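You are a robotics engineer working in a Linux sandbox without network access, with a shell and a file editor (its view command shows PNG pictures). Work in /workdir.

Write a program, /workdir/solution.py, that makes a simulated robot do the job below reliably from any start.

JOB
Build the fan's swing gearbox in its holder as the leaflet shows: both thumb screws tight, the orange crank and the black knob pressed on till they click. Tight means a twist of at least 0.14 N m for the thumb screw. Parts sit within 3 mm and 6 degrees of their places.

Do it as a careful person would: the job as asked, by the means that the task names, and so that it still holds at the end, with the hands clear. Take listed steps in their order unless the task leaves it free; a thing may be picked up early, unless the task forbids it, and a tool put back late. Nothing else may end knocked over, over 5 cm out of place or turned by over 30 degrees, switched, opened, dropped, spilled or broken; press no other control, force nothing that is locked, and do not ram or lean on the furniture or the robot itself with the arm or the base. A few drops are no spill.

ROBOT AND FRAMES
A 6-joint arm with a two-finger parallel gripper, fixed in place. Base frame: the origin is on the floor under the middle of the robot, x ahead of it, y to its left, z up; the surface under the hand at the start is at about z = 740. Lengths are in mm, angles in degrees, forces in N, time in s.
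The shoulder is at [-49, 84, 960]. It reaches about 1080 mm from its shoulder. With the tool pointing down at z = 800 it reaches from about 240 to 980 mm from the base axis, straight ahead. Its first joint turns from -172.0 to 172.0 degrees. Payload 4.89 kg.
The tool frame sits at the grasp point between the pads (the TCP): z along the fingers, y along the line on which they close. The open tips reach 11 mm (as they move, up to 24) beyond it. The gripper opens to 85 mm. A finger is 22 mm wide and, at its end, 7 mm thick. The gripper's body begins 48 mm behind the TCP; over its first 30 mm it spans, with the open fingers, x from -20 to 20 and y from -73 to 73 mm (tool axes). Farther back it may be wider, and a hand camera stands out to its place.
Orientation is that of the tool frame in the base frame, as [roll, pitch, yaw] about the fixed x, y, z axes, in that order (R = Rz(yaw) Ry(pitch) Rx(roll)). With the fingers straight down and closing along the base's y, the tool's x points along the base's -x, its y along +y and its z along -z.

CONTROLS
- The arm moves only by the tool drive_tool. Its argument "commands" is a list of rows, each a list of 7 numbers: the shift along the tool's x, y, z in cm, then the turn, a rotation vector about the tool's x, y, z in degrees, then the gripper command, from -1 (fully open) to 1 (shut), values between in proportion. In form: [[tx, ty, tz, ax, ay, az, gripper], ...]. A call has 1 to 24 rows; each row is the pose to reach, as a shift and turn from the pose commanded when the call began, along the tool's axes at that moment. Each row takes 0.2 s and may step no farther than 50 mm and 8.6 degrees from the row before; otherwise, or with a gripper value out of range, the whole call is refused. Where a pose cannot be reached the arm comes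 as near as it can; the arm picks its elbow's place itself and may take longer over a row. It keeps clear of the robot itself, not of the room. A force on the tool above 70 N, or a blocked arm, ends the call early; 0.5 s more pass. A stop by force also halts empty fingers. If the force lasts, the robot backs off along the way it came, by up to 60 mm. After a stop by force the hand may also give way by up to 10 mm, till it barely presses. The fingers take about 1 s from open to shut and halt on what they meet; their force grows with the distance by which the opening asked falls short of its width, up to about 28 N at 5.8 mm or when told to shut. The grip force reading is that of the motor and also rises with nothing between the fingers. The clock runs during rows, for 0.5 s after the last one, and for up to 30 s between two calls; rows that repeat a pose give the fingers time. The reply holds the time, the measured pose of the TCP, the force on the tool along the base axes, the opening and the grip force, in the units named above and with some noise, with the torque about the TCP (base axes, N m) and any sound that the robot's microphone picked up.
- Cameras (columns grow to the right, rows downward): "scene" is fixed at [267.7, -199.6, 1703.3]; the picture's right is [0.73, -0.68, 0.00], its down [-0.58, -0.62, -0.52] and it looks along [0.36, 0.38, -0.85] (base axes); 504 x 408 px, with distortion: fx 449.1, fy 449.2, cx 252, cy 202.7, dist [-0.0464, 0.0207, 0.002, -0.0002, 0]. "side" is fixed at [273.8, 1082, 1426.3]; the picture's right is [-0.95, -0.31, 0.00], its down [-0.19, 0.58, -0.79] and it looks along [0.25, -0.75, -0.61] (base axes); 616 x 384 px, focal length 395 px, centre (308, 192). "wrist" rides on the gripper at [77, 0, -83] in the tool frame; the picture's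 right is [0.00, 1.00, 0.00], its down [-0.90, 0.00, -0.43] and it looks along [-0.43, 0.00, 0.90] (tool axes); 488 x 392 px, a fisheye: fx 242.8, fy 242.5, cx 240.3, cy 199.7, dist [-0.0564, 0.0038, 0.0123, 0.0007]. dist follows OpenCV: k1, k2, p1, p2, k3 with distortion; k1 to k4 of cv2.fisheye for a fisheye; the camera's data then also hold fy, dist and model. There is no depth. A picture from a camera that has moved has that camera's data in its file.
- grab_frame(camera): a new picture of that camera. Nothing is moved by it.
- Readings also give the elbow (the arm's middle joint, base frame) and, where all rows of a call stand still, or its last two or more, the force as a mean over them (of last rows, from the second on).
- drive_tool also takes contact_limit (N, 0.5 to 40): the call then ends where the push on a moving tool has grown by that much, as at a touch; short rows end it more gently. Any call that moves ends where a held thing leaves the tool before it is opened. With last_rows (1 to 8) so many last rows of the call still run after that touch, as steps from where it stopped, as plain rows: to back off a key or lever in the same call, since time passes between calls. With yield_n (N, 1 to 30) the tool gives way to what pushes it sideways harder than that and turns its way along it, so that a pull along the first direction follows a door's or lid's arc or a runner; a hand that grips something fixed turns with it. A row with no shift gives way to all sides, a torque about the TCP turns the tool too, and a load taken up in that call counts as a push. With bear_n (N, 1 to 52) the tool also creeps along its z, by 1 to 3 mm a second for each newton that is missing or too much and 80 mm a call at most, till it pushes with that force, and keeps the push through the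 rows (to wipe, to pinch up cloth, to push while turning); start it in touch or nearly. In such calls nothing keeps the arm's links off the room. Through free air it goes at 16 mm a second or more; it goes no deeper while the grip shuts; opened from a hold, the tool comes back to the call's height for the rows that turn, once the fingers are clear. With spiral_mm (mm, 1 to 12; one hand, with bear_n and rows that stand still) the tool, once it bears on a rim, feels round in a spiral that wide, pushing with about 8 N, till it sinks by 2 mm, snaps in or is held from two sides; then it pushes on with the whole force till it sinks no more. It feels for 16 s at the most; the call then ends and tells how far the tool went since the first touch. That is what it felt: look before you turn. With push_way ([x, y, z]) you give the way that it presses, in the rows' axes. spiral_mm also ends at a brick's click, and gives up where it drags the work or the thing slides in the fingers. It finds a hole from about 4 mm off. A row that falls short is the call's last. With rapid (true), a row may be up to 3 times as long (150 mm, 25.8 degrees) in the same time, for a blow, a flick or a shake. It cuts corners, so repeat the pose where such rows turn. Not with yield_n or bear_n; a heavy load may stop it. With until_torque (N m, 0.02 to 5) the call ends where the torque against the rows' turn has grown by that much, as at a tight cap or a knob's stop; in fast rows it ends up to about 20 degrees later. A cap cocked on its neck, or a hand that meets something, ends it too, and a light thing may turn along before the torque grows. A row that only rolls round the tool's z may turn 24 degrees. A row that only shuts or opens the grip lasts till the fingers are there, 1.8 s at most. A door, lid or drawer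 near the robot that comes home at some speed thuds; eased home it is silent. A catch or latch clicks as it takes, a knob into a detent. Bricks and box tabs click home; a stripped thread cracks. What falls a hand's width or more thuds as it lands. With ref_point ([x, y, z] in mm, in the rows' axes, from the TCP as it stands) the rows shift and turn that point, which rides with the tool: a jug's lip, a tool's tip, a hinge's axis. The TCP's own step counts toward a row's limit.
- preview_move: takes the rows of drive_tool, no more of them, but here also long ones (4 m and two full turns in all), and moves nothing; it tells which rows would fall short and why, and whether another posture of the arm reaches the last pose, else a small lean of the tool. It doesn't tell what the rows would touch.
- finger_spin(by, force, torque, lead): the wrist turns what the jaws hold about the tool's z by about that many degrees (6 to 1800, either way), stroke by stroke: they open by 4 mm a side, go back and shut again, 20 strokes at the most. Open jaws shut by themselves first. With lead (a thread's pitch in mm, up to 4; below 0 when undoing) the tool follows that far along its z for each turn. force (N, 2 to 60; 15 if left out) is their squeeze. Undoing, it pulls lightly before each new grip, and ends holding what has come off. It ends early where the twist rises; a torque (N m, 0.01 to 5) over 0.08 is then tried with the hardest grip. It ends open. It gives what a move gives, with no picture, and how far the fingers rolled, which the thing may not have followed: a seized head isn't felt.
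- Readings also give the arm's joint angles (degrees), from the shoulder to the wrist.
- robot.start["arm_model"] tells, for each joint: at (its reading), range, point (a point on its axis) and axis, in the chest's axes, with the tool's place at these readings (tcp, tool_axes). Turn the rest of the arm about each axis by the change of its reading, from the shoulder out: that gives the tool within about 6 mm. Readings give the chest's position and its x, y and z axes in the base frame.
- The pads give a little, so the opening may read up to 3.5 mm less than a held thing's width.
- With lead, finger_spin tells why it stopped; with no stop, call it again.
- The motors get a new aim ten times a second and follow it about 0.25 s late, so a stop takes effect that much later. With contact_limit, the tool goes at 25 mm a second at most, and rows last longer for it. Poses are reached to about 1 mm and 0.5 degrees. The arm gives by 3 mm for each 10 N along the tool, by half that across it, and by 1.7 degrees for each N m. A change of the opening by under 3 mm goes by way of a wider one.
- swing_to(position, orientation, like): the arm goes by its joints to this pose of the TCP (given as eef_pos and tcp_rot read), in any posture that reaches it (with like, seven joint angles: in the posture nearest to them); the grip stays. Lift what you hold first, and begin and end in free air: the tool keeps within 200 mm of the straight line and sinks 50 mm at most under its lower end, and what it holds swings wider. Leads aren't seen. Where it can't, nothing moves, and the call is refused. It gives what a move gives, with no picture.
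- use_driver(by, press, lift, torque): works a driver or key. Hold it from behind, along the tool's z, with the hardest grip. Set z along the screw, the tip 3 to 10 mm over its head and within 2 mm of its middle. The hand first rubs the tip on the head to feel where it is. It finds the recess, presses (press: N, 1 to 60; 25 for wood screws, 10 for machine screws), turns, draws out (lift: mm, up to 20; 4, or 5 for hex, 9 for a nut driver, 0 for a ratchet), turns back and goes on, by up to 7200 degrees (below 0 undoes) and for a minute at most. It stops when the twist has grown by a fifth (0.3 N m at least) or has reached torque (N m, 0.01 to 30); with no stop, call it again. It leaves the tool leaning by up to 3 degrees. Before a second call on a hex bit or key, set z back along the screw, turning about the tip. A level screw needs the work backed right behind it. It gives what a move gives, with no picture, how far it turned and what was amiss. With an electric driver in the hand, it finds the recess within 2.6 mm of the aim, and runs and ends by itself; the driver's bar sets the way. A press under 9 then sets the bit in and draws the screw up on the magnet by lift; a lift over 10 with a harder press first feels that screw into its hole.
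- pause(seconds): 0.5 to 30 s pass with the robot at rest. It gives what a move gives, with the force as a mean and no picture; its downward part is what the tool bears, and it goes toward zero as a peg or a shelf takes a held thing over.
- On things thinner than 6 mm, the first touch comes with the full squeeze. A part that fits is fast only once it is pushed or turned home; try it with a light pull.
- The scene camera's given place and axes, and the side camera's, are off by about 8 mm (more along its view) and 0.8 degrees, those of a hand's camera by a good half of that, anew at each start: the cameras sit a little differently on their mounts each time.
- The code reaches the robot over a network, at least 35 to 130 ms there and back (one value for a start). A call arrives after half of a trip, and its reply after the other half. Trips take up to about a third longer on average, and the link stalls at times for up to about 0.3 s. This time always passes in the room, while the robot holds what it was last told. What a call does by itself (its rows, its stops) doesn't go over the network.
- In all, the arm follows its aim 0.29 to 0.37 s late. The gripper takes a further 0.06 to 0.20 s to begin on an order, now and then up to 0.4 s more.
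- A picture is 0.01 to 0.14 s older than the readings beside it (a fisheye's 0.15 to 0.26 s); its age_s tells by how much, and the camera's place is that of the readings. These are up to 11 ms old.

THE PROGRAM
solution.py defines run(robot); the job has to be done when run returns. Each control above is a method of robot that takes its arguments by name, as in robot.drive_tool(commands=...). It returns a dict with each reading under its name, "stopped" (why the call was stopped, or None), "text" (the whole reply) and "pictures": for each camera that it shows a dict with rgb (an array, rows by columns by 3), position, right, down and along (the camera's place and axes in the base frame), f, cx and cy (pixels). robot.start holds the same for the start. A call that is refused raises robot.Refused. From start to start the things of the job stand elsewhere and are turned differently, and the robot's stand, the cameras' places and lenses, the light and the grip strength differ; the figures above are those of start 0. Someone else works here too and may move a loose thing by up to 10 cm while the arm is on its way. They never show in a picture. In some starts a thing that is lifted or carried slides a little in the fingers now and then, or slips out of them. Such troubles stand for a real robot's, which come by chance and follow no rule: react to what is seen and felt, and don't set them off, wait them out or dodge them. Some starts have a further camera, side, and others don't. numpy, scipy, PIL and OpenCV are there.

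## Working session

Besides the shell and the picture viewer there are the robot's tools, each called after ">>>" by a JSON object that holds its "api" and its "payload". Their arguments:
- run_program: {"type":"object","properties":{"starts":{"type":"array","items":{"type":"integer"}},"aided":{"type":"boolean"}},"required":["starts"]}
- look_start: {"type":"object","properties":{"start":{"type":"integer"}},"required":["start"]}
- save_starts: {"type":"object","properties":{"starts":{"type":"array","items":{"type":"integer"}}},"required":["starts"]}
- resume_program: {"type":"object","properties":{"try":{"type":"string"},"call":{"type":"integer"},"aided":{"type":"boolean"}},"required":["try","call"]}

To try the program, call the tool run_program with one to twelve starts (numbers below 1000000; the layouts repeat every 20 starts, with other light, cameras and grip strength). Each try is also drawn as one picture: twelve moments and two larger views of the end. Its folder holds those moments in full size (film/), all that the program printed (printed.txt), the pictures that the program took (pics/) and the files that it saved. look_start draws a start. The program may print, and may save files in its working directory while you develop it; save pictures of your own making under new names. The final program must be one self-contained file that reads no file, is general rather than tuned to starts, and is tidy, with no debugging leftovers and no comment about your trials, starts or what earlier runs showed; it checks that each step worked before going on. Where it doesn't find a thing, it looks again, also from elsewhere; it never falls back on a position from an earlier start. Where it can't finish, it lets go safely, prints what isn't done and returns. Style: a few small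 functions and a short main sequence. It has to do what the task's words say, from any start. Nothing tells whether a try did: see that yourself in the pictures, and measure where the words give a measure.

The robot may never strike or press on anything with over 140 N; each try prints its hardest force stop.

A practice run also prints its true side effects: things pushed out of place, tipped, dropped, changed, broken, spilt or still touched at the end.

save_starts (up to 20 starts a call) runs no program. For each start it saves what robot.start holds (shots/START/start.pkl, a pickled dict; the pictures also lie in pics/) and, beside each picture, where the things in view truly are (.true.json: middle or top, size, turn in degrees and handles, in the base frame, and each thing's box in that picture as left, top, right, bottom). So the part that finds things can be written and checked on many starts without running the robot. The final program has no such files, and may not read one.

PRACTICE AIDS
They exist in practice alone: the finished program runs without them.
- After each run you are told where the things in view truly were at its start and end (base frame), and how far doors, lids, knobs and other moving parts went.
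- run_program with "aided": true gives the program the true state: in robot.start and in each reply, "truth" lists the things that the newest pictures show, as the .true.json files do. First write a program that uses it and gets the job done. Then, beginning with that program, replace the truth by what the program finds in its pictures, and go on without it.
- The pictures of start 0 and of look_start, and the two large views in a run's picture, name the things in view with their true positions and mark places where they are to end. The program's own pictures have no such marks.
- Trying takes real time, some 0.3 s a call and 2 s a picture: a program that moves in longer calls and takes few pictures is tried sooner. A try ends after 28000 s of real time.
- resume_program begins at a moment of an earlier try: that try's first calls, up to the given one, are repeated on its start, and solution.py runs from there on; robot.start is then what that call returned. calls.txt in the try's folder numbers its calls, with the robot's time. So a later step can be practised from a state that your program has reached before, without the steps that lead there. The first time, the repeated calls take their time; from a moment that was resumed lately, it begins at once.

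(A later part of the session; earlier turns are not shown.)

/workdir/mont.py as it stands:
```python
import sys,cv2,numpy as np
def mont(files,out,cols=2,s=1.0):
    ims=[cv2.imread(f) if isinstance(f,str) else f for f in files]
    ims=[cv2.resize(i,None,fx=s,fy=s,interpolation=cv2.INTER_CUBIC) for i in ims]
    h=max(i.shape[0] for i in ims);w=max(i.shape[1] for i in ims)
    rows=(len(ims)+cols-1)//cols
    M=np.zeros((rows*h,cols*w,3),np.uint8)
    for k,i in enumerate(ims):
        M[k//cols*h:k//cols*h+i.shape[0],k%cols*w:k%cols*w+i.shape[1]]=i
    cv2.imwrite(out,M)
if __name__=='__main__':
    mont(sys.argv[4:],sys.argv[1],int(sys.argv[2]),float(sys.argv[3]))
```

>>> {"api": "run_program", "payload": {"starts": [230,232,233,235,236,237,239,243,245,248], "aided": false}}

```text
start 230: the program ran to its end; ended at 995 s after 456 calls; force stops 0; side effects: none; picture: runs/030_start230/film.png
truly, at the start (base frame, mm): gear case middle [131.0, 715.0, 759.0], turned -156.0 degrees; brass bush middle [456.0, 542.0, 746.0], turned 160.0 degrees; brass bush middle [40.0, 902.0, 746.0], turned -119.0 degrees; worm saddle middle [134.0, 873.0, 750.0], turned -95.0 degrees; worm saddle middle [23.0, 862.0, 750.0], turned -156.0 degrees; large gear middle [314.0, 483.0, 767.0], turned 137.0 degrees; clutch spindle middle [545.0, 587.0, 780.0], turned -45.0 degrees; worm wheel middle [179.0, 609.0, 743.0], turned 119.0 degrees; clutch collar middle [560.0, 666.0, 743.0], turned 123.0 degrees; gear sleeve middle [448.0, 491.0, 747.0], turned -122.0 degrees; worm shaft middle [120.0, 955.0, 756.0], turned -45.0 degrees; gearbox cover middle [388.0, 758.0, 752.0], turned 43.0 degrees; thumb screw middle [688.0, 548.0, 755.0], turned 98.0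 degrees; thumb screw middle [430.0, 459.0, 755.0], turned -53.0 degrees; pull knob middle [436.0, 701.0, 751.0], turned 56.0 degrees; swing crank middle [223.0, 477.0, 749.0], turned -31.0 degrees
truly, at the end (base frame, mm): gear case middle [327.0, 681.0, 769.0], turned -45.0 degrees; brass bush middle [318.0, 686.0, 760.0], turned -119.0 degrees; worm saddle middle [322.0, 719.0, 778.0], turned -45.0 degrees; worm saddle middle [284.0, 681.0, 778.0], turned -45.0 degrees; large gear middle [337.0, 667.0, 783.0], turned 132.0 degrees; clutch spindle middle [318.0, 686.0, 787.0], turned -39.0 degrees; worm wheel middle [318.0, 686.0, 776.0], turned 143.0 degrees; worm shaft middle [303.0, 700.0, 776.0], turned -45.0 degrees; gearbox cover middle [325.0, 679.0, 794.0], turned -44.0 degrees; thumb screw middle [289.0, 715.0, 794.0], turned 65.0 degrees; thumb screw middle [362.0, 643.0, 794.0], turned -85.0 degrees; pull knob middle [318.0, 686.0, 819.0], turned 58.0 degrees; swing crank middle [337.0, 667.0, 809.0], turned -45.0 degrees; leaflet middle [536.0, 899.0, 873.0], turned -46.0 degrees

start 232: the program ran to its end; ended at 1145 s after 493 calls; force stops 0; side effects: none; picture: runs/030_start232/film.png
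truly, at the start (base frame, mm): gear case middle [120.0, 638.0, 759.0], turned -139.0 degrees; worm saddle middle [67.0, 984.0, 750.0], turned 126.0 degrees; worm saddle middle [362.0, 932.0, 750.0], turned 32.0 degrees; large gear middle [309.0, 620.0, 767.0], turned 111.0 degrees; clutch spindle middle [580.0, 622.0, 780.0], turned -45.0 degrees; worm wheel middle [342.0, 482.0, 743.0], turned 97.0 degrees; clutch collar middle [406.0, 590.0, 743.0], turned 19.0 degrees; gear sleeve middle [646.0, 501.0, 747.0], turned 51.0 degrees; worm shaft middle [155.0, 990.0, 756.0], turned -45.0 degrees; gearbox cover middle [-32.0, 722.0, 746.0], turned -19.0 degrees; thumb screw middle [501.0, 468.0, 755.0], turned -60.0 degrees; thumb screw middle [354.0, 398.0, 755.0], turned 66.0 degrees; pull knob middle [276.0, 790.0, 751.0], turned -125.0 degrees; swing crank middle [395.0, 860.0, 749.0], turned 43.0 degrees
truly, at the end (base frame, mm): gear case middle [363.0, 716.0, 769.0], turned -45.0 degrees; worm saddle middle [357.0, 754.0, 778.0], turned 135.0 degrees; worm saddle middle [320.0, 716.0, 778.0], turned 135.0 degrees; large gear middle [372.0, 703.0, 783.0], turned 102.0 degrees; clutch spindle middle [353.0, 721.0, 787.0], turned -40.0 degrees; worm wheel middle [353.0, 721.0, 776.0], turned 138.0 degrees; worm shaft middle [339.0, 735.0, 776.0], turned -45.0 degrees; gearbox cover middle [361.0, 714.0, 794.0], turned -45.0 degrees; thumb screw middle [397.0, 678.0, 794.0], turned -94.0 degrees; thumb screw middle [324.0, 750.0, 794.0], turned 34.0 degrees; pull knob middle [353.0, 721.0, 819.0], turned -121.0 degrees; swing crank middle [372.0, 703.0, 809.0], turned -44.0 degrees; leaflet middle [626.0, 885.0, 873.0], turned -49.0 degrees

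start 233: the program ran to its end; ended at 1041 s after 472 calls; force stops 0; side effects: none; picture: runs/030_start233/film.png
truly, at the start (base frame, mm): gear case middle [506.0, 402.0, 759.0], turned -41.0 degrees; brass bush middle [454.0, 261.0, 746.0], turned -109.0 degrees; brass bush middle [841.0, 536.0, 746.0], turned 50.0 degrees; worm saddle middle [507.0, 690.0, 750.0], turned 79.0 degrees; worm saddle middle [461.0, 513.0, 750.0], turned -110.0 degrees; large gear middle [553.0, 43.0, 767.0], turned 89.0 degrees; clutch spindle middle [750.0, 80.0, 780.0], turned -90.0 degrees; worm wheel middle [648.0, -53.0, 743.0], turned 66.0 degrees; clutch collar middle [742.0, 365.0, 743.0], turned 84.0 degrees; gear sleeve middle [606.0, -75.0, 747.0], turned 176.0 degrees; worm shaft middle [710.0, 641.0, 756.0], turned -90.0 degrees; gearbox cover middle [636.0, 493.0, 746.0], turned -102.0 degrees; thumb screw middle [826.0, 252.0, 755.0], turned -103.0 degrees; thumb screw middle [834.0, 131.0, 755.0], turned -109.0 degrees; pull knob middle [784.0, 351.0, 751.0], turned -93.0 degrees; swing crank middle [660.0, 175.0, 749.0], turned -151.0 degrees
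truly, at the end (base frame, mm): gear case middle [663.0, 301.0, 769.0], turned -90.0 degrees; worm saddle middle [686.0, 331.0, 778.0], turned 90.0 degrees; worm saddle middle [633.0, 331.0, 778.0], turned -90.0 degrees; large gear middle [660.0, 285.0, 783.0], turned 99.0 degrees; clutch spindle middle [660.0, 310.0, 787.0], turned -88.0 degrees; worm wheel middle [660.0, 311.0, 776.0], turned 31.0 degrees; worm shaft middle [659.0, 331.0, 776.0], turned -90.0 degrees; gearbox cover middle [660.0, 301.0, 794.0], turned -90.0 degrees; thumb screw middle [660.0, 352.0, 794.0], turned -137.0 degrees; thumb screw middle [660.0, 250.0, 794.0], turned -145.0 degrees; pull knob middle [660.0, 310.0, 819.0], turned -90.0 degrees; swing crank middle [660.0, 284.0, 809.0], turned -89.0 degrees; leaflet middle [968.0, 418.0, 873.0], turned -89.0 degrees

start 235: the program ran to its end; ended at 1066 s after 494 calls; force stops 0; side effects: none; picture: runs/030_start235/film.png
truly, at the start (base frame, mm): gear case middle [529.0, 522.0, 759.0], turned 178.0 degrees; brass bush middle [542.0, 409.0, 746.0], turned 43.0 degrees; brass bush middle [502.0, 167.0, 746.0], turned 145.0 degrees; worm saddle middle [388.0, 519.0, 750.0], turned -60.0 degrees; worm saddle middle [439.0, 620.0, 750.0], turned -167.0 degrees; large gear middle [662.0, 321.0, 777.0], turned 32.0 degrees; clutch spindle middle [750.0, 130.0, 780.0], turned -90.0 degrees; worm wheel middle [473.0, 445.0, 743.0], turned -107.0 degrees; clutch collar middle [619.0, 148.0, 743.0], turned -15.0 degrees; gear sleeve middle [604.0, 205.0, 747.0], turned -9.0 degrees; worm shaft middle [710.0, 691.0, 756.0], turned -90.0 degrees; gearbox cover middle [662.0, 464.0, 752.0], turned 109.0 degrees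; thumb screw middle [754.0, 34.0, 760.0], turned -42.0 degrees; thumb screw middle [824.0, 226.0, 755.0], turned -17.0 degrees; pull knob middle [606.0, 107.0, 751.0], turned 151.0 degrees; swing crank middle [737.0, -10.0, 749.0], turned 92.0 degrees
truly, at the end (base frame, mm): gear case middle [663.0, 350.0, 769.0], turned -90.0 degrees; brass bush middle [660.0, 360.0, 760.0], turned 19.0 degrees; worm saddle middle [687.0, 381.0, 778.0], turned -89.0 degrees; worm saddle middle [633.0, 380.0, 778.0], turned -90.0 degrees; large gear middle [660.0, 334.0, 783.0], turned 68.0 degrees; clutch spindle middle [660.0, 360.0, 787.0], turned -75.0 degrees; worm wheel middle [659.0, 360.0, 776.0], turned -43.0 degrees; clutch collar middle [659.0, 360.0, 783.0], turned 22.0 degrees; gear sleeve middle [660.0, 334.0, 779.0], turned 54.0 degrees; worm shaft middle [659.0, 381.0, 776.0], turned -89.0 degrees; gearbox cover middle [660.0, 350.0, 794.0], turned -90.0 degrees; thumb screw middle [660.0, 299.0, 794.0], turned -128.0 degrees; thumb screw middle [660.0, 401.0, 794.0], turned -50.0 degrees; pull knob middle [660.0, 360.0, 819.0], turned 157.0 degrees; swing crank middle [660.0, 334.0, 809.0], turned -91.0 degrees; leaflet middle [972.0, 395.0, 873.0], turned -90.0 degrees
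Trying to fit the worm wheel: it slipped out of the fingers.

start 236: the program ran to its end; ended at 1082 s after 491 calls; force stops 0; side effects: none; picture: runs/030_start236/film.png
truly, at the start (base frame, mm): gear case middle [150.0, 708.0, 759.0], turned -2.0 degrees; brass bush middle [25.0, 674.0, 746.0], turned -139.0 degrees; brass bush middle [284.0, 962.0, 746.0], turned 149.0 degrees; worm saddle middle [259.0, 565.0, 750.0], turned 159.0 degrees; worm saddle middle [36.0, 774.0, 750.0], turned -147.0 degrees; large gear middle [173.0, 511.0, 767.0], turned -154.0 degrees; clutch spindle middle [545.0, 516.0, 780.0], turned -45.0 degrees; worm wheel middle [337.0, 398.0, 743.0], turned 175.0 degrees; clutch collar middle [430.0, 680.0, 743.0], turned -37.0 degrees; gear sleeve middle [261.0, 478.0, 747.0], turned -54.0 degrees; worm shaft middle [120.0, 884.0, 756.0], turned -45.0 degrees; gearbox cover middle [44.0, 957.0, 746.0], turned -114.0 degrees; thumb screw middle [450.0, 644.0, 755.0], turned -43.0 degrees; thumb screw middle [461.0, 500.0, 755.0], turned -157.0 degrees; pull knob middle [317.0, 765.0, 751.0], turned -112.0 degrees; swing crank middle [578.0, 378.0, 749.0], turned -58.0 degrees
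truly, at the end (base frame, mm): gear case middle [328.0, 610.0, 769.0], turned -45.0 degrees; brass bush middle [319.0, 615.0, 760.0], turned -139.0 degrees; brass bush middle [337.0, 597.0, 760.0], turned 33.0 degrees; worm saddle middle [285.0, 610.0, 778.0], turned -45.0 degrees; worm saddle middle [322.0, 648.0, 778.0], turned -45.0 degrees; large gear middle [337.0, 597.0, 784.0], turned -139.0 degrees; clutch spindle middle [319.0, 616.0, 787.0], turned -42.0 degrees; worm wheel middle [319.0, 615.0, 776.0], turned -131.0 degrees; clutch collar middle [319.0, 615.0, 783.0], turned -22.0 degrees; gear sleeve middle [337.0, 597.0, 780.0], turned 4.0 degrees; worm shaft middle [304.0, 629.0, 776.0], turned -45.0 degrees; gearbox cover middle [326.0, 608.0, 794.0], turned -45.0 degrees; thumb screw middle [362.0, 572.0, 794.0], turned -85.0 degrees; thumb screw middle [289.0, 644.0, 794.0], turned 170.0 degrees; pull knob middle [319.0, 616.0, 819.0], turned -106.0 degrees; swing crank middle [338.0, 597.0, 809.0], turned -45.0 degrees
Trying to fit the gear sleeve: it slipped out of the fingers.

start 237: the program ran to its end; ended at 1223 s after 562 calls; force stops 0; side effects: none; picture: runs/030_start237/film.png
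truly, at the start (base frame, mm): gear case middle [841.0, 220.0, 759.0], turned -86.0 degrees; brass bush middle [880.0, 379.0, 746.0], turned -39.0 degrees; brass bush middle [666.0, 669.0, 746.0], turned 98.0 degrees; worm saddle middle [428.0, 471.0, 750.0], turned -144.0 degrees; worm saddle middle [654.0, 486.0, 750.0], turned -38.0 degrees; large gear middle [682.0, -92.0, 767.0], turned 164.0 degrees; clutch spindle middle [800.0, -20.0, 780.0], turned -90.0 degrees; worm wheel middle [549.0, 237.0, 743.0], turned -74.0 degrees; clutch collar middle [477.0, -10.0, 743.0], turned 26.0 degrees; gear sleeve middle [734.0, 90.0, 747.0], turned 177.0 degrees; worm shaft middle [760.0, 541.0, 756.0], turned -90.0 degrees; gearbox cover middle [657.0, 379.0, 746.0], turned 162.0 degrees; thumb screw middle [855.0, 125.0, 755.0], turned 44.0 degrees; thumb screw middle [868.0, -93.0, 755.0], turned 73.0 degrees; pull knob middle [545.0, 90.0, 751.0], turned 60.0 degrees; swing crank middle [640.0, 175.0, 749.0], turned -58.0 degrees
truly, at the end (base frame, mm): gear case middle [713.0, 200.0, 769.0], turned -90.0 degrees; brass bush middle [710.0, 210.0, 760.0], turned -32.0 degrees; brass bush middle [710.0, 184.0, 760.0], turned 98.0 degrees; worm saddle middle [683.0, 230.0, 778.0], turned -90.0 degrees; worm saddle middle [736.0, 230.0, 778.0], turned 90.0 degrees; large gear middle [710.0, 184.0, 783.0], turned 145.0 degrees; clutch spindle middle [710.0, 210.0, 787.0], turned -92.0 degrees; worm wheel middle [711.0, 210.0, 776.0], turned -31.0 degrees; clutch collar middle [711.0, 210.0, 783.0], turned -15.0 degrees; worm shaft middle [710.0, 230.0, 776.0], turned -90.0 degrees; gearbox cover middle [710.0, 200.0, 794.0], turned -90.0 degrees; thumb screw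 middle [710.0, 251.0, 794.0], turned 2.0 degrees; thumb screw middle [710.0, 149.0, 794.0], turned 40.0 degrees; pull knob middle [710.0, 210.0, 819.0], turned 62.0 degrees; swing crank middle [711.0, 184.0, 809.0], turned -88.0 degrees; leaflet middle [1026.0, 183.0, 873.0], turned -89.0 degrees
Trying to fit the clutch collar: it is not to be found.

start 239: the program ran to its end; ended at 1164 s after 520 calls; force stops 0; side effects: none; picture: runs/030_start239/film.png
truly, at the start (base frame, mm): gear case middle [694.0, 803.0, 759.0], turned 159.0 degrees; brass bush middle [651.0, 201.0, 746.0], turned 176.0 degrees; worm saddle middle [458.0, 730.0, 750.0], turned -89.0 degrees; worm saddle middle [640.0, 475.0, 750.0], turned -134.0 degrees; large gear middle [565.0, 521.0, 767.0], turned -126.0 degrees; clutch spindle middle [750.0, 130.0, 780.0], turned -90.0 degrees; worm wheel middle [538.0, 274.0, 743.0], turned -121.0 degrees; clutch collar middle [799.0, 337.0, 743.0], turned -175.0 degrees; gear sleeve middle [571.0, 418.0, 747.0], turned 109.0 degrees; worm shaft middle [710.0, 691.0, 756.0], turned -90.0 degrees; gearbox cover middle [768.0, 496.0, 754.0], turned 88.0 degrees; thumb screw middle [737.0, 301.0, 755.0], turned -49.0 degrees; thumb screw middle [560.0, 215.0, 755.0], turned -158.0 degrees; pull knob middle [475.0, 3.0, 751.0], turned 70.0 degrees; swing crank middle [479.0, 385.0, 749.0], turned -120.0 degrees
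truly, at the end (base frame, mm): gear case middle [662.0, 351.0, 769.0], turned -90.0 degrees; large gear middle [660.0, 334.0, 783.0], turned -112.0 degrees; clutch spindle middle [659.0, 361.0, 787.0], turned -85.0 degrees; worm wheel middle [659.0, 360.0, 776.0], turned -117.0 degrees; clutch collar middle [659.0, 361.0, 783.0], turned -142.0 degrees; worm shaft middle [660.0, 381.0, 776.0], turned -89.0 degrees; gearbox cover middle [660.0, 351.0, 794.0], turned -90.0 degrees; thumb screw middle [659.0, 300.0, 794.0], turned -91.0 degrees; thumb screw middle [659.0, 402.0, 794.0], turned -63.0 degrees; pull knob middle [659.0, 361.0, 819.0], turned 64.0 degrees; swing crank middle [660.0, 334.0, 809.0], turned -90.0 degrees; leaflet middle [951.0, 251.0, 873.0], turned -90.0 degrees
Trying to fit the worm wheel: it is not where it was seen.
Trying to fit the gearbox cover: it doesn't sit in its place.

start 243: the program ran to its end; ended at 1007 s after 457 calls; force stops 0; side effects: none; picture: runs/030_start243/film.png
truly, at the start (base frame, mm): gear case middle [195.0, 564.0, 759.0], turned -111.0 degrees; brass bush middle [253.0, 633.0, 746.0], turned -112.0 degrees; brass bush middle [174.0, 791.0, 746.0], turned 99.0 degrees; worm saddle middle [113.0, 815.0, 750.0], turned 25.0 degrees; worm saddle middle [88.0, 772.0, 750.0], turned -114.0 degrees; large gear middle [323.0, 707.0, 777.0], turned 56.0 degrees; clutch spindle middle [580.0, 551.0, 780.0], turned -45.0 degrees; worm wheel middle [450.0, 734.0, 743.0], turned -19.0 degrees; clutch collar middle [284.0, 716.0, 743.0], turned -144.0 degrees; gear sleeve middle [389.0, 516.0, 747.0], turned -23.0 degrees; worm shaft middle [155.0, 920.0, 756.0], turned -45.0 degrees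; gearbox cover middle [385.0, 781.0, 746.0], turned -134.0 degrees; thumb screw middle [473.0, 549.0, 755.0], turned -171.0 degrees; thumb screw middle [527.0, 671.0, 755.0], turned 168.0 degrees; pull knob middle [450.0, 462.0, 751.0], turned 87.0 degrees; swing crank middle [383.0, 445.0, 749.0], turned 97.0 degrees
truly, at the end (base frame, mm): gear case middle [363.0, 646.0, 769.0], turned -45.0 degrees; brass bush middle [373.0, 632.0, 760.0], turned -96.0 degrees; brass bush middle [354.0, 651.0, 760.0], turned 100.0 degrees; worm saddle middle [358.0, 684.0, 778.0], turned 135.0 degrees; worm saddle middle [320.0, 646.0, 778.0], turned -44.0 degrees; large gear middle [373.0, 632.0, 783.0], turned 67.0 degrees; clutch spindle middle [354.0, 651.0, 787.0], turned -41.0 degrees; worm wheel middle [354.0, 651.0, 776.0], turned 14.0 degrees; clutch collar middle [354.0, 651.0, 783.0], turned -157.0 degrees; gear sleeve middle [373.0, 632.0, 779.0], turned -77.0 degrees; worm shaft middle [339.0, 665.0, 776.0], turned -45.0 degrees; gearbox cover middle [361.0, 644.0, 794.0], turned -45.0 degrees; thumb screw middle [397.0, 608.0, 794.0], turned 150.0 degrees; thumb screw middle [325.0, 679.0, 794.0], turned 134.0 degrees; pull knob middle [354.0, 651.0, 819.0], turned 81.0 degrees; swing crank middle [373.0, 632.0, 809.0], turned -45.0 degrees

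start 245: the program ran to its end; ended at 1063 s after 481 calls; force stops 0; side effects: none; picture: runs/030_start245/film.png
truly, at the start (base frame, mm): gear case middle [171.0, 556.0, 759.0], turned 42.0 degrees; worm saddle middle [249.0, 608.0, 750.0], turned 4.0 degrees; worm saddle middle [95.0, 863.0, 750.0], turned 96.0 degrees; large gear middle [204.0, 664.0, 767.0], turned -122.0 degrees; clutch spindle middle [580.0, 551.0, 780.0], turned -45.0 degrees; worm wheel middle [446.0, 532.0, 743.0], turned 52.0 degrees; clutch collar middle [722.0, 496.0, 743.0], turned -97.0 degrees; gear sleeve middle [512.0, 364.0, 747.0], turned -91.0 degrees; worm shaft middle [155.0, 920.0, 756.0], turned -45.0 degrees; gearbox cover middle [1.0, 599.0, 746.0], turned -40.0 degrees; thumb screw middle [671.0, 538.0, 755.0], turned 59.0 degrees; thumb screw middle [333.0, 391.0, 755.0], turned 87.0 degrees; pull knob middle [390.0, 800.0, 751.0], turned 108.0 degrees; swing crank middle [436.0, 753.0, 749.0], turned -146.0 degrees
truly, at the end (base frame, mm): gear case middle [363.0, 646.0, 769.0], turned -45.0 degrees; worm saddle middle [320.0, 646.0, 778.0], turned 135.0 degrees; worm saddle middle [358.0, 684.0, 778.0], turned 136.0 degrees; large gear middle [373.0, 632.0, 783.0], turned -93.0 degrees; clutch spindle middle [354.0, 650.0, 787.0], turned -49.0 degrees; worm wheel middle [354.0, 650.0, 776.0], turned 6.0 degrees; worm shaft middle [340.0, 665.0, 776.0], turned -44.0 degrees; gearbox cover middle [361.0, 644.0, 794.0], turned -44.0 degrees; thumb screw middle [324.0, 680.0, 794.0], turned 140.0 degrees; thumb screw middle [397.0, 608.0, 794.0], turned 57.0 degrees; pull knob middle [354.0, 650.0, 819.0], turned 105.0 degrees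; swing crank middle [373.0, 632.0, 809.0], turned -44.0 degrees; leaflet middle [593.0, 856.0, 873.0], turned -42.0 degrees

start 248: the program ran to its end; ended at 1028 s after 462 calls; force stops 0; side effects: none; picture: runs/030_start248/film.png
truly, at the start (base frame, mm): gear case middle [143.0, 591.0, 759.0], turned 9.0 degrees; brass bush middle [184.0, 687.0, 746.0], turned 116.0 degrees; brass bush middle [492.0, 513.0, 746.0], turned -166.0 degrees; worm saddle middle [128.0, 727.0, 750.0], turned -57.0 degrees; worm saddle middle [356.0, 865.0, 750.0], turned 106.0 degrees; large gear middle [506.0, 343.0, 767.0], turned -87.0 degrees; clutch spindle middle [580.0, 481.0, 780.0], turned -45.0 degrees; worm wheel middle [277.0, 295.0, 743.0], turned 32.0 degrees; clutch collar middle [242.0, 642.0, 743.0], turned 54.0 degrees; gear sleeve middle [298.0, 511.0, 747.0], turned -67.0 degrees; worm shaft middle [155.0, 849.0, 756.0], turned -45.0 degrees; gearbox cover middle [407.0, 662.0, 752.0], turned 93.0 degrees; thumb screw middle [570.0, 531.0, 760.0], turned 120.0 degrees; thumb screw middle [504.0, 442.0, 755.0], turned 22.0 degrees; pull knob middle [446.0, 750.0, 751.0], turned -50.0 degrees; swing crank middle [423.0, 406.0, 749.0], turned 110.0 degrees
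truly, at the end (base frame, mm): gear case middle [363.0, 575.0, 769.0], turned -44.0 degrees; brass bush middle [373.0, 561.0, 760.0], turned 136.0 degrees; brass bush middle [354.0, 580.0, 760.0], turned -165.0 degrees; worm saddle middle [357.0, 613.0, 778.0], turned -44.0 degrees; worm saddle middle [320.0, 575.0, 778.0], turned 136.0 degrees; large gear middle [373.0, 561.0, 783.0], turned -115.0 degrees; clutch spindle middle [354.0, 580.0, 787.0], turned -38.0 degrees; worm wheel middle [354.0, 580.0, 776.0], turned 7.0 degrees; clutch collar middle [353.0, 580.0, 783.0], turned -4.0 degrees; gear sleeve middle [373.0, 562.0, 779.0], turned -12.0 degrees; worm shaft middle [338.0, 594.0, 776.0], turned -44.0 degrees; gearbox cover middle [361.0, 573.0, 794.0], turned -44.0 degrees; thumb screw middle [324.0, 608.0, 794.0], turned 90.0 degrees; thumb screw middle [397.0, 537.0, 794.0], turned -9.0 degrees; pull knob middle [354.0, 580.0, 819.0], turned -46.0 degrees; swing crank middle [373.0, 561.0, 809.0], turned -44.0 degrees
```

```bash
cd /workdir && cp solution.py sol_030.py && cp -r src src_030 && python show3.py 030_start237 477 -10 743 1 135 420 40 125 && cp v/a.png v/b.png && python show3.py 030_start239 660 351 785 105 122 165 66 187 && cp v/a.png v/c.png && python inner.py 030 230:325:679:-45 232:361:714:-45 233:660:301:-90 235:660:350:-90 236:326:608:-45 237:710:200:-90 239:660:351:-90 243:361:644:-45 245:361:644:-45 248:361:573:-45
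```

```text
21
8
```

View /workdir/v/a.png

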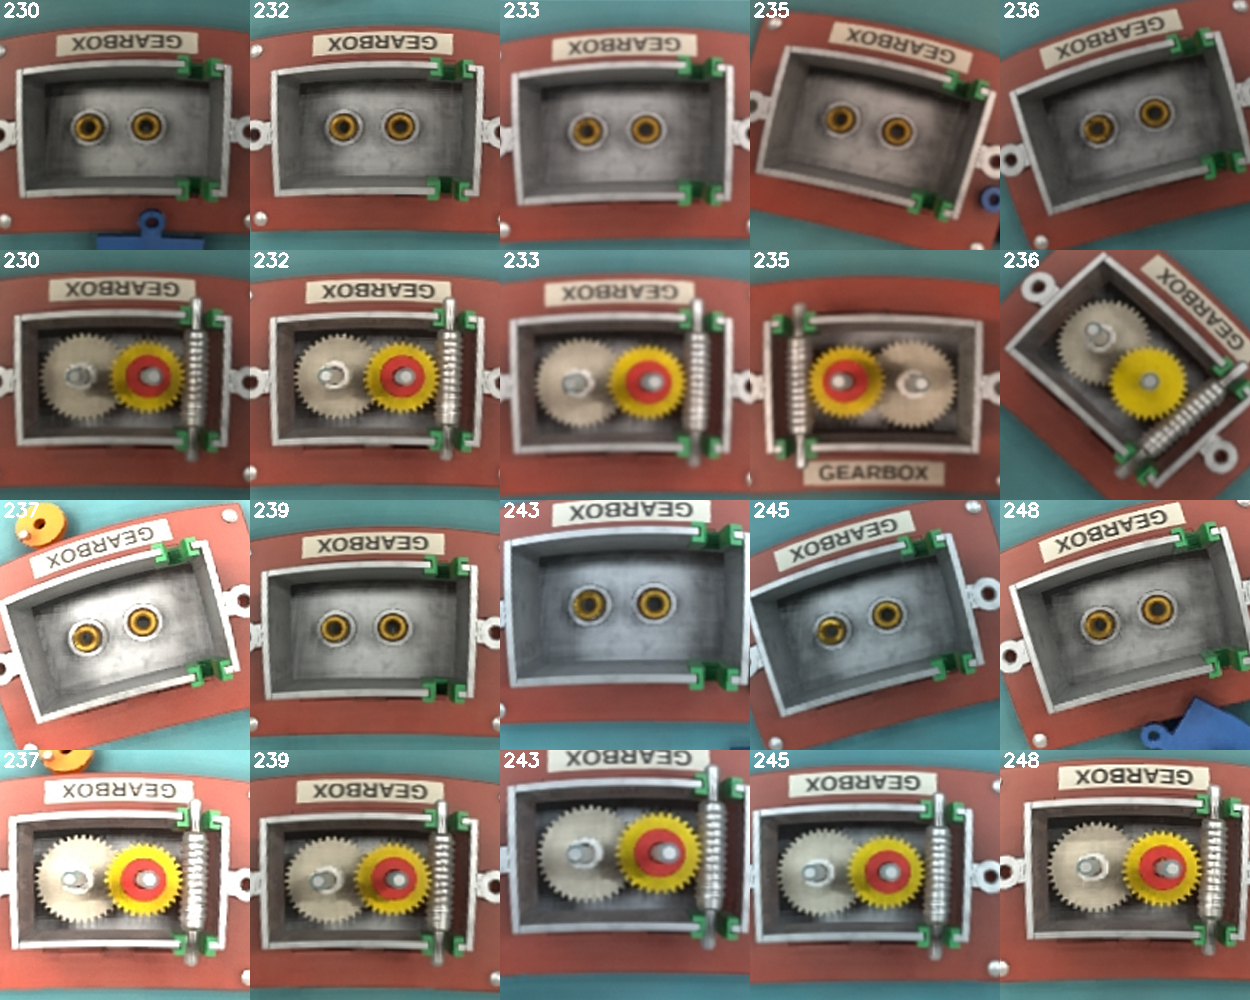

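View /workdir/v/b.png

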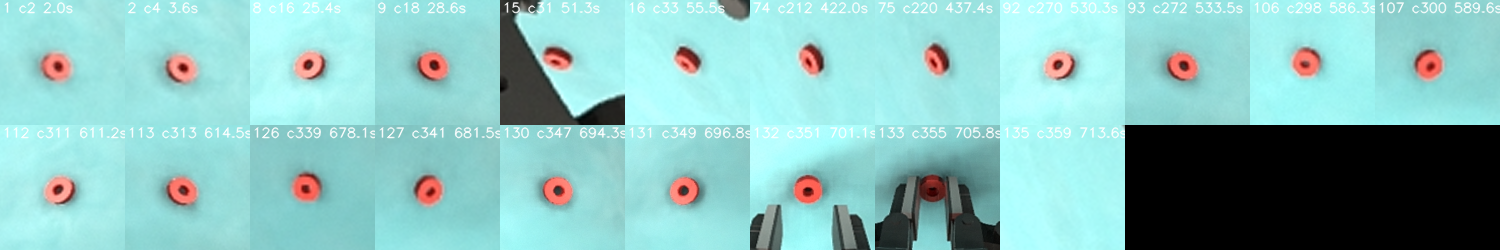

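View /workdir/v/c.png

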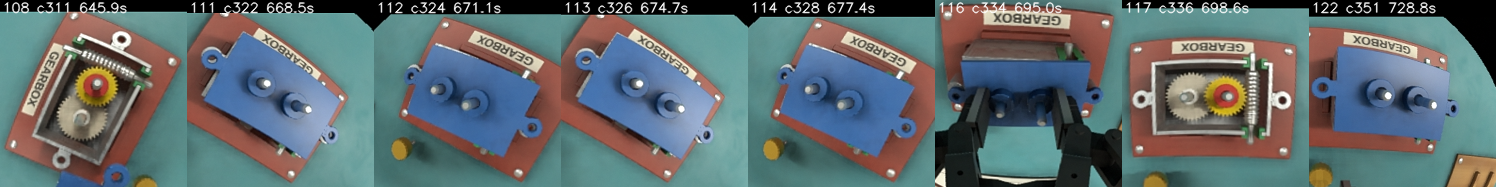

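```bash
cd /workdir && ls src && wc -l src/*.py && cmp solution.py sol_030.py && cat mk.sh && cat t33.py && cat lib.py
```

```text
a_geom.py
b_parts.py
c_arm.py
d_vision.py
e_bench.py
f_hand.py
g_job.py
  190 src/a_geom.py
  107 src/b_parts.py
  142 src/c_arm.py
  246 src/d_vision.py
  183 src/e_bench.py
  203 src/f_hand.py
  398 src/g_job.py
 1469 total
cat /workdir/src/[a-z]_*.py $@ > /workdir/solution.py
# rebuild start 205 of run 025 from its pictures
from t16 import *
import json
r=Rb(); r.start=pickle.load(open('shots/205/start.pkl','rb')); h=Hand(r); m0=h.lens.mount.copy()
F=sorted(glob.glob('runs/025_start205/pics/*_wrist.png'),key=lambda f:int(f.split('/')[-1].split('_')[0]))
def view(k,gap):
    p=json.load(open(F[k][:-3]+'json')); p['rgb']=cv2.imread(F[k])[...,::-1].copy()
    return View(h.lens,p,(Lens.told(p)@inv(m0))[:3,3],gap)
V=[view(k,85) for k in range(4,20)]
h.holder=calibrate(h.lens,V[:-6],V[-6:],yawed((361,644,750),-45)); note_fixtures(h,V[2:-6]); b=h.bench
for k in PARTS[:PARTS.index(COVER)]:
    for s in k.seats: b.add(k,h.holder@s).seat=s
W=[view(103,24),view(104,24),view(105,54)]; th=b.discover(COVER,W[:2],COVER.rests); print(h.holder[:3,3],b.follow(th,W,3),th.middle)
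h.as_taken=view(106,44); h.held,h.grip,h.width=th,inv(h.as_taken.tool)@th.pose,44; g0=h.grip
U=[view(107,44),view(108,44)]; th.pose=U[1].tool@h.grip
t=time.time(); measure_slide(h,U); print('slide',(h.grip-g0)[:3,3],turn_of(h.grip@inv(g0)),time.time()-t)
measure_grip(h,U[1]); print('grip',(h.grip-g0)[:3,3],turn_of(h.grip@inv(g0)))
ims=[crop(U[1],COVER.solid,U[1].tool@h.grip,400)]
h.held=None; th.pose=h.holder@COVER.seats[0]; th.seat=COVER.seats[0]; v=view(109,50); T=th.pose
print('skew',skew_of(h,th,v))
for a in (0,-3,-6,-9,3,6):
    th.pose=T@yawed((0,0,0),a); print(a,[round(seen_in_place(h,th,v,l),2) for l in (0,4.5,7,10)])
ims.append(crop(v,COVER.solid,T,400)); mont(ims,'v/a.png',2)
from ld import *
from mont import mont
import glob,time
for f in sorted(glob.glob('/workdir/'+__import__('os').environ.get('SRC','src')+'/[a-z]_*.py')): exec(compile(open(f).read(),f,'exec'))
np.set_printoptions(precision=2,suppress=True,linewidth=200)
def tool_of(r): return pose(r['eef_pos'],Rotation.from_euler('xyz',r['tcp_rot'],degrees=True).as_rotvec(degrees=True))
def views_of(d):
    v=d['views'][0]; lens=Lens(v['pic'],tool_of(v['reading'])); V=[]
    for v in d['views']:
        V.append(View(lens,v['pic'],v['reading']['eef_pos'],v['reading']['finger_gap'])); V[-1].tag=v['tag']; V[-1].truth=v['truth']
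    return lens,V
def crop(view,solid,T,n=240,world=None,text=None,pad=16,dots=True):
    sg=Sight(view,apply(T,solid.middle),solid.radius+5,world or []); P,uv,nn,far=sg.edges(solid,T); uv=uv[sg.depth[sg.index(uv)]>far]; al=view.project(apply(T,solid.points)); lo,hi=al.min(0),al.max(0); s=n/(max(hi-lo)+pad); o=(lo+hi)/2-n/2/s
    im=cv2.warpAffine(np.clip(view.rgb[...,::-1],0,255).astype(np.uint8),np.array([[s,0,-o[0]*s],[0,s,-o[1]*s]]),(n,n),flags=cv2.INTER_CUBIC)
    for p in uv[:len(uv)*dots]: cv2.circle(im,tuple(np.round((p-o)*s).astype(int).tolist()),1,(255,0,255),-1)
    if text: cv2.putText(im,text,(2,12),0,.42,(255,255,255),1,cv2.LINE_AA)
    return im
KIND={k.name:k for k in PARTS}
def true_pose(t):
    k=KIND[t['name']]; T=yawed(t['centre'],t['yaw'])
    if k is WORM: T=T@pose(turn=(90,0,0))
    elif t['tilt']>170: T=T@pose(turn=(0,180,0))
    return T@pose(-k.solid.middle-[0,0,.5*(k in(GEAR,SPINDLE))])
ALL={k.name:k for k in PARTS+RESTS+[HOLDER,LABEL,LEAFLET]}
def bench_of(f,lens=None):
    m,tb,th=pickle.load(open(f,'rb')); b=Bench(); b.table=tb
    if lens: lens.mount=m
    for n,T in th: b.add(ALL[n],T)
    return b
def state_bench(st):
    b=Bench(); b.table=st['table']
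    for n,T,seat in st['things']: b.add(ALL[n],T).seat=seat
    return b
def run_of(name):
    d=load(f'/workdir/runs/{name}/data.pkl'); lens,V=views_of(d); lens.mount=d['state']['mount']
    for v,r in zip(V,d['views']): v.state=r['state']; v.reading=r['reading']; v.n=r['n']
    return d,V
```

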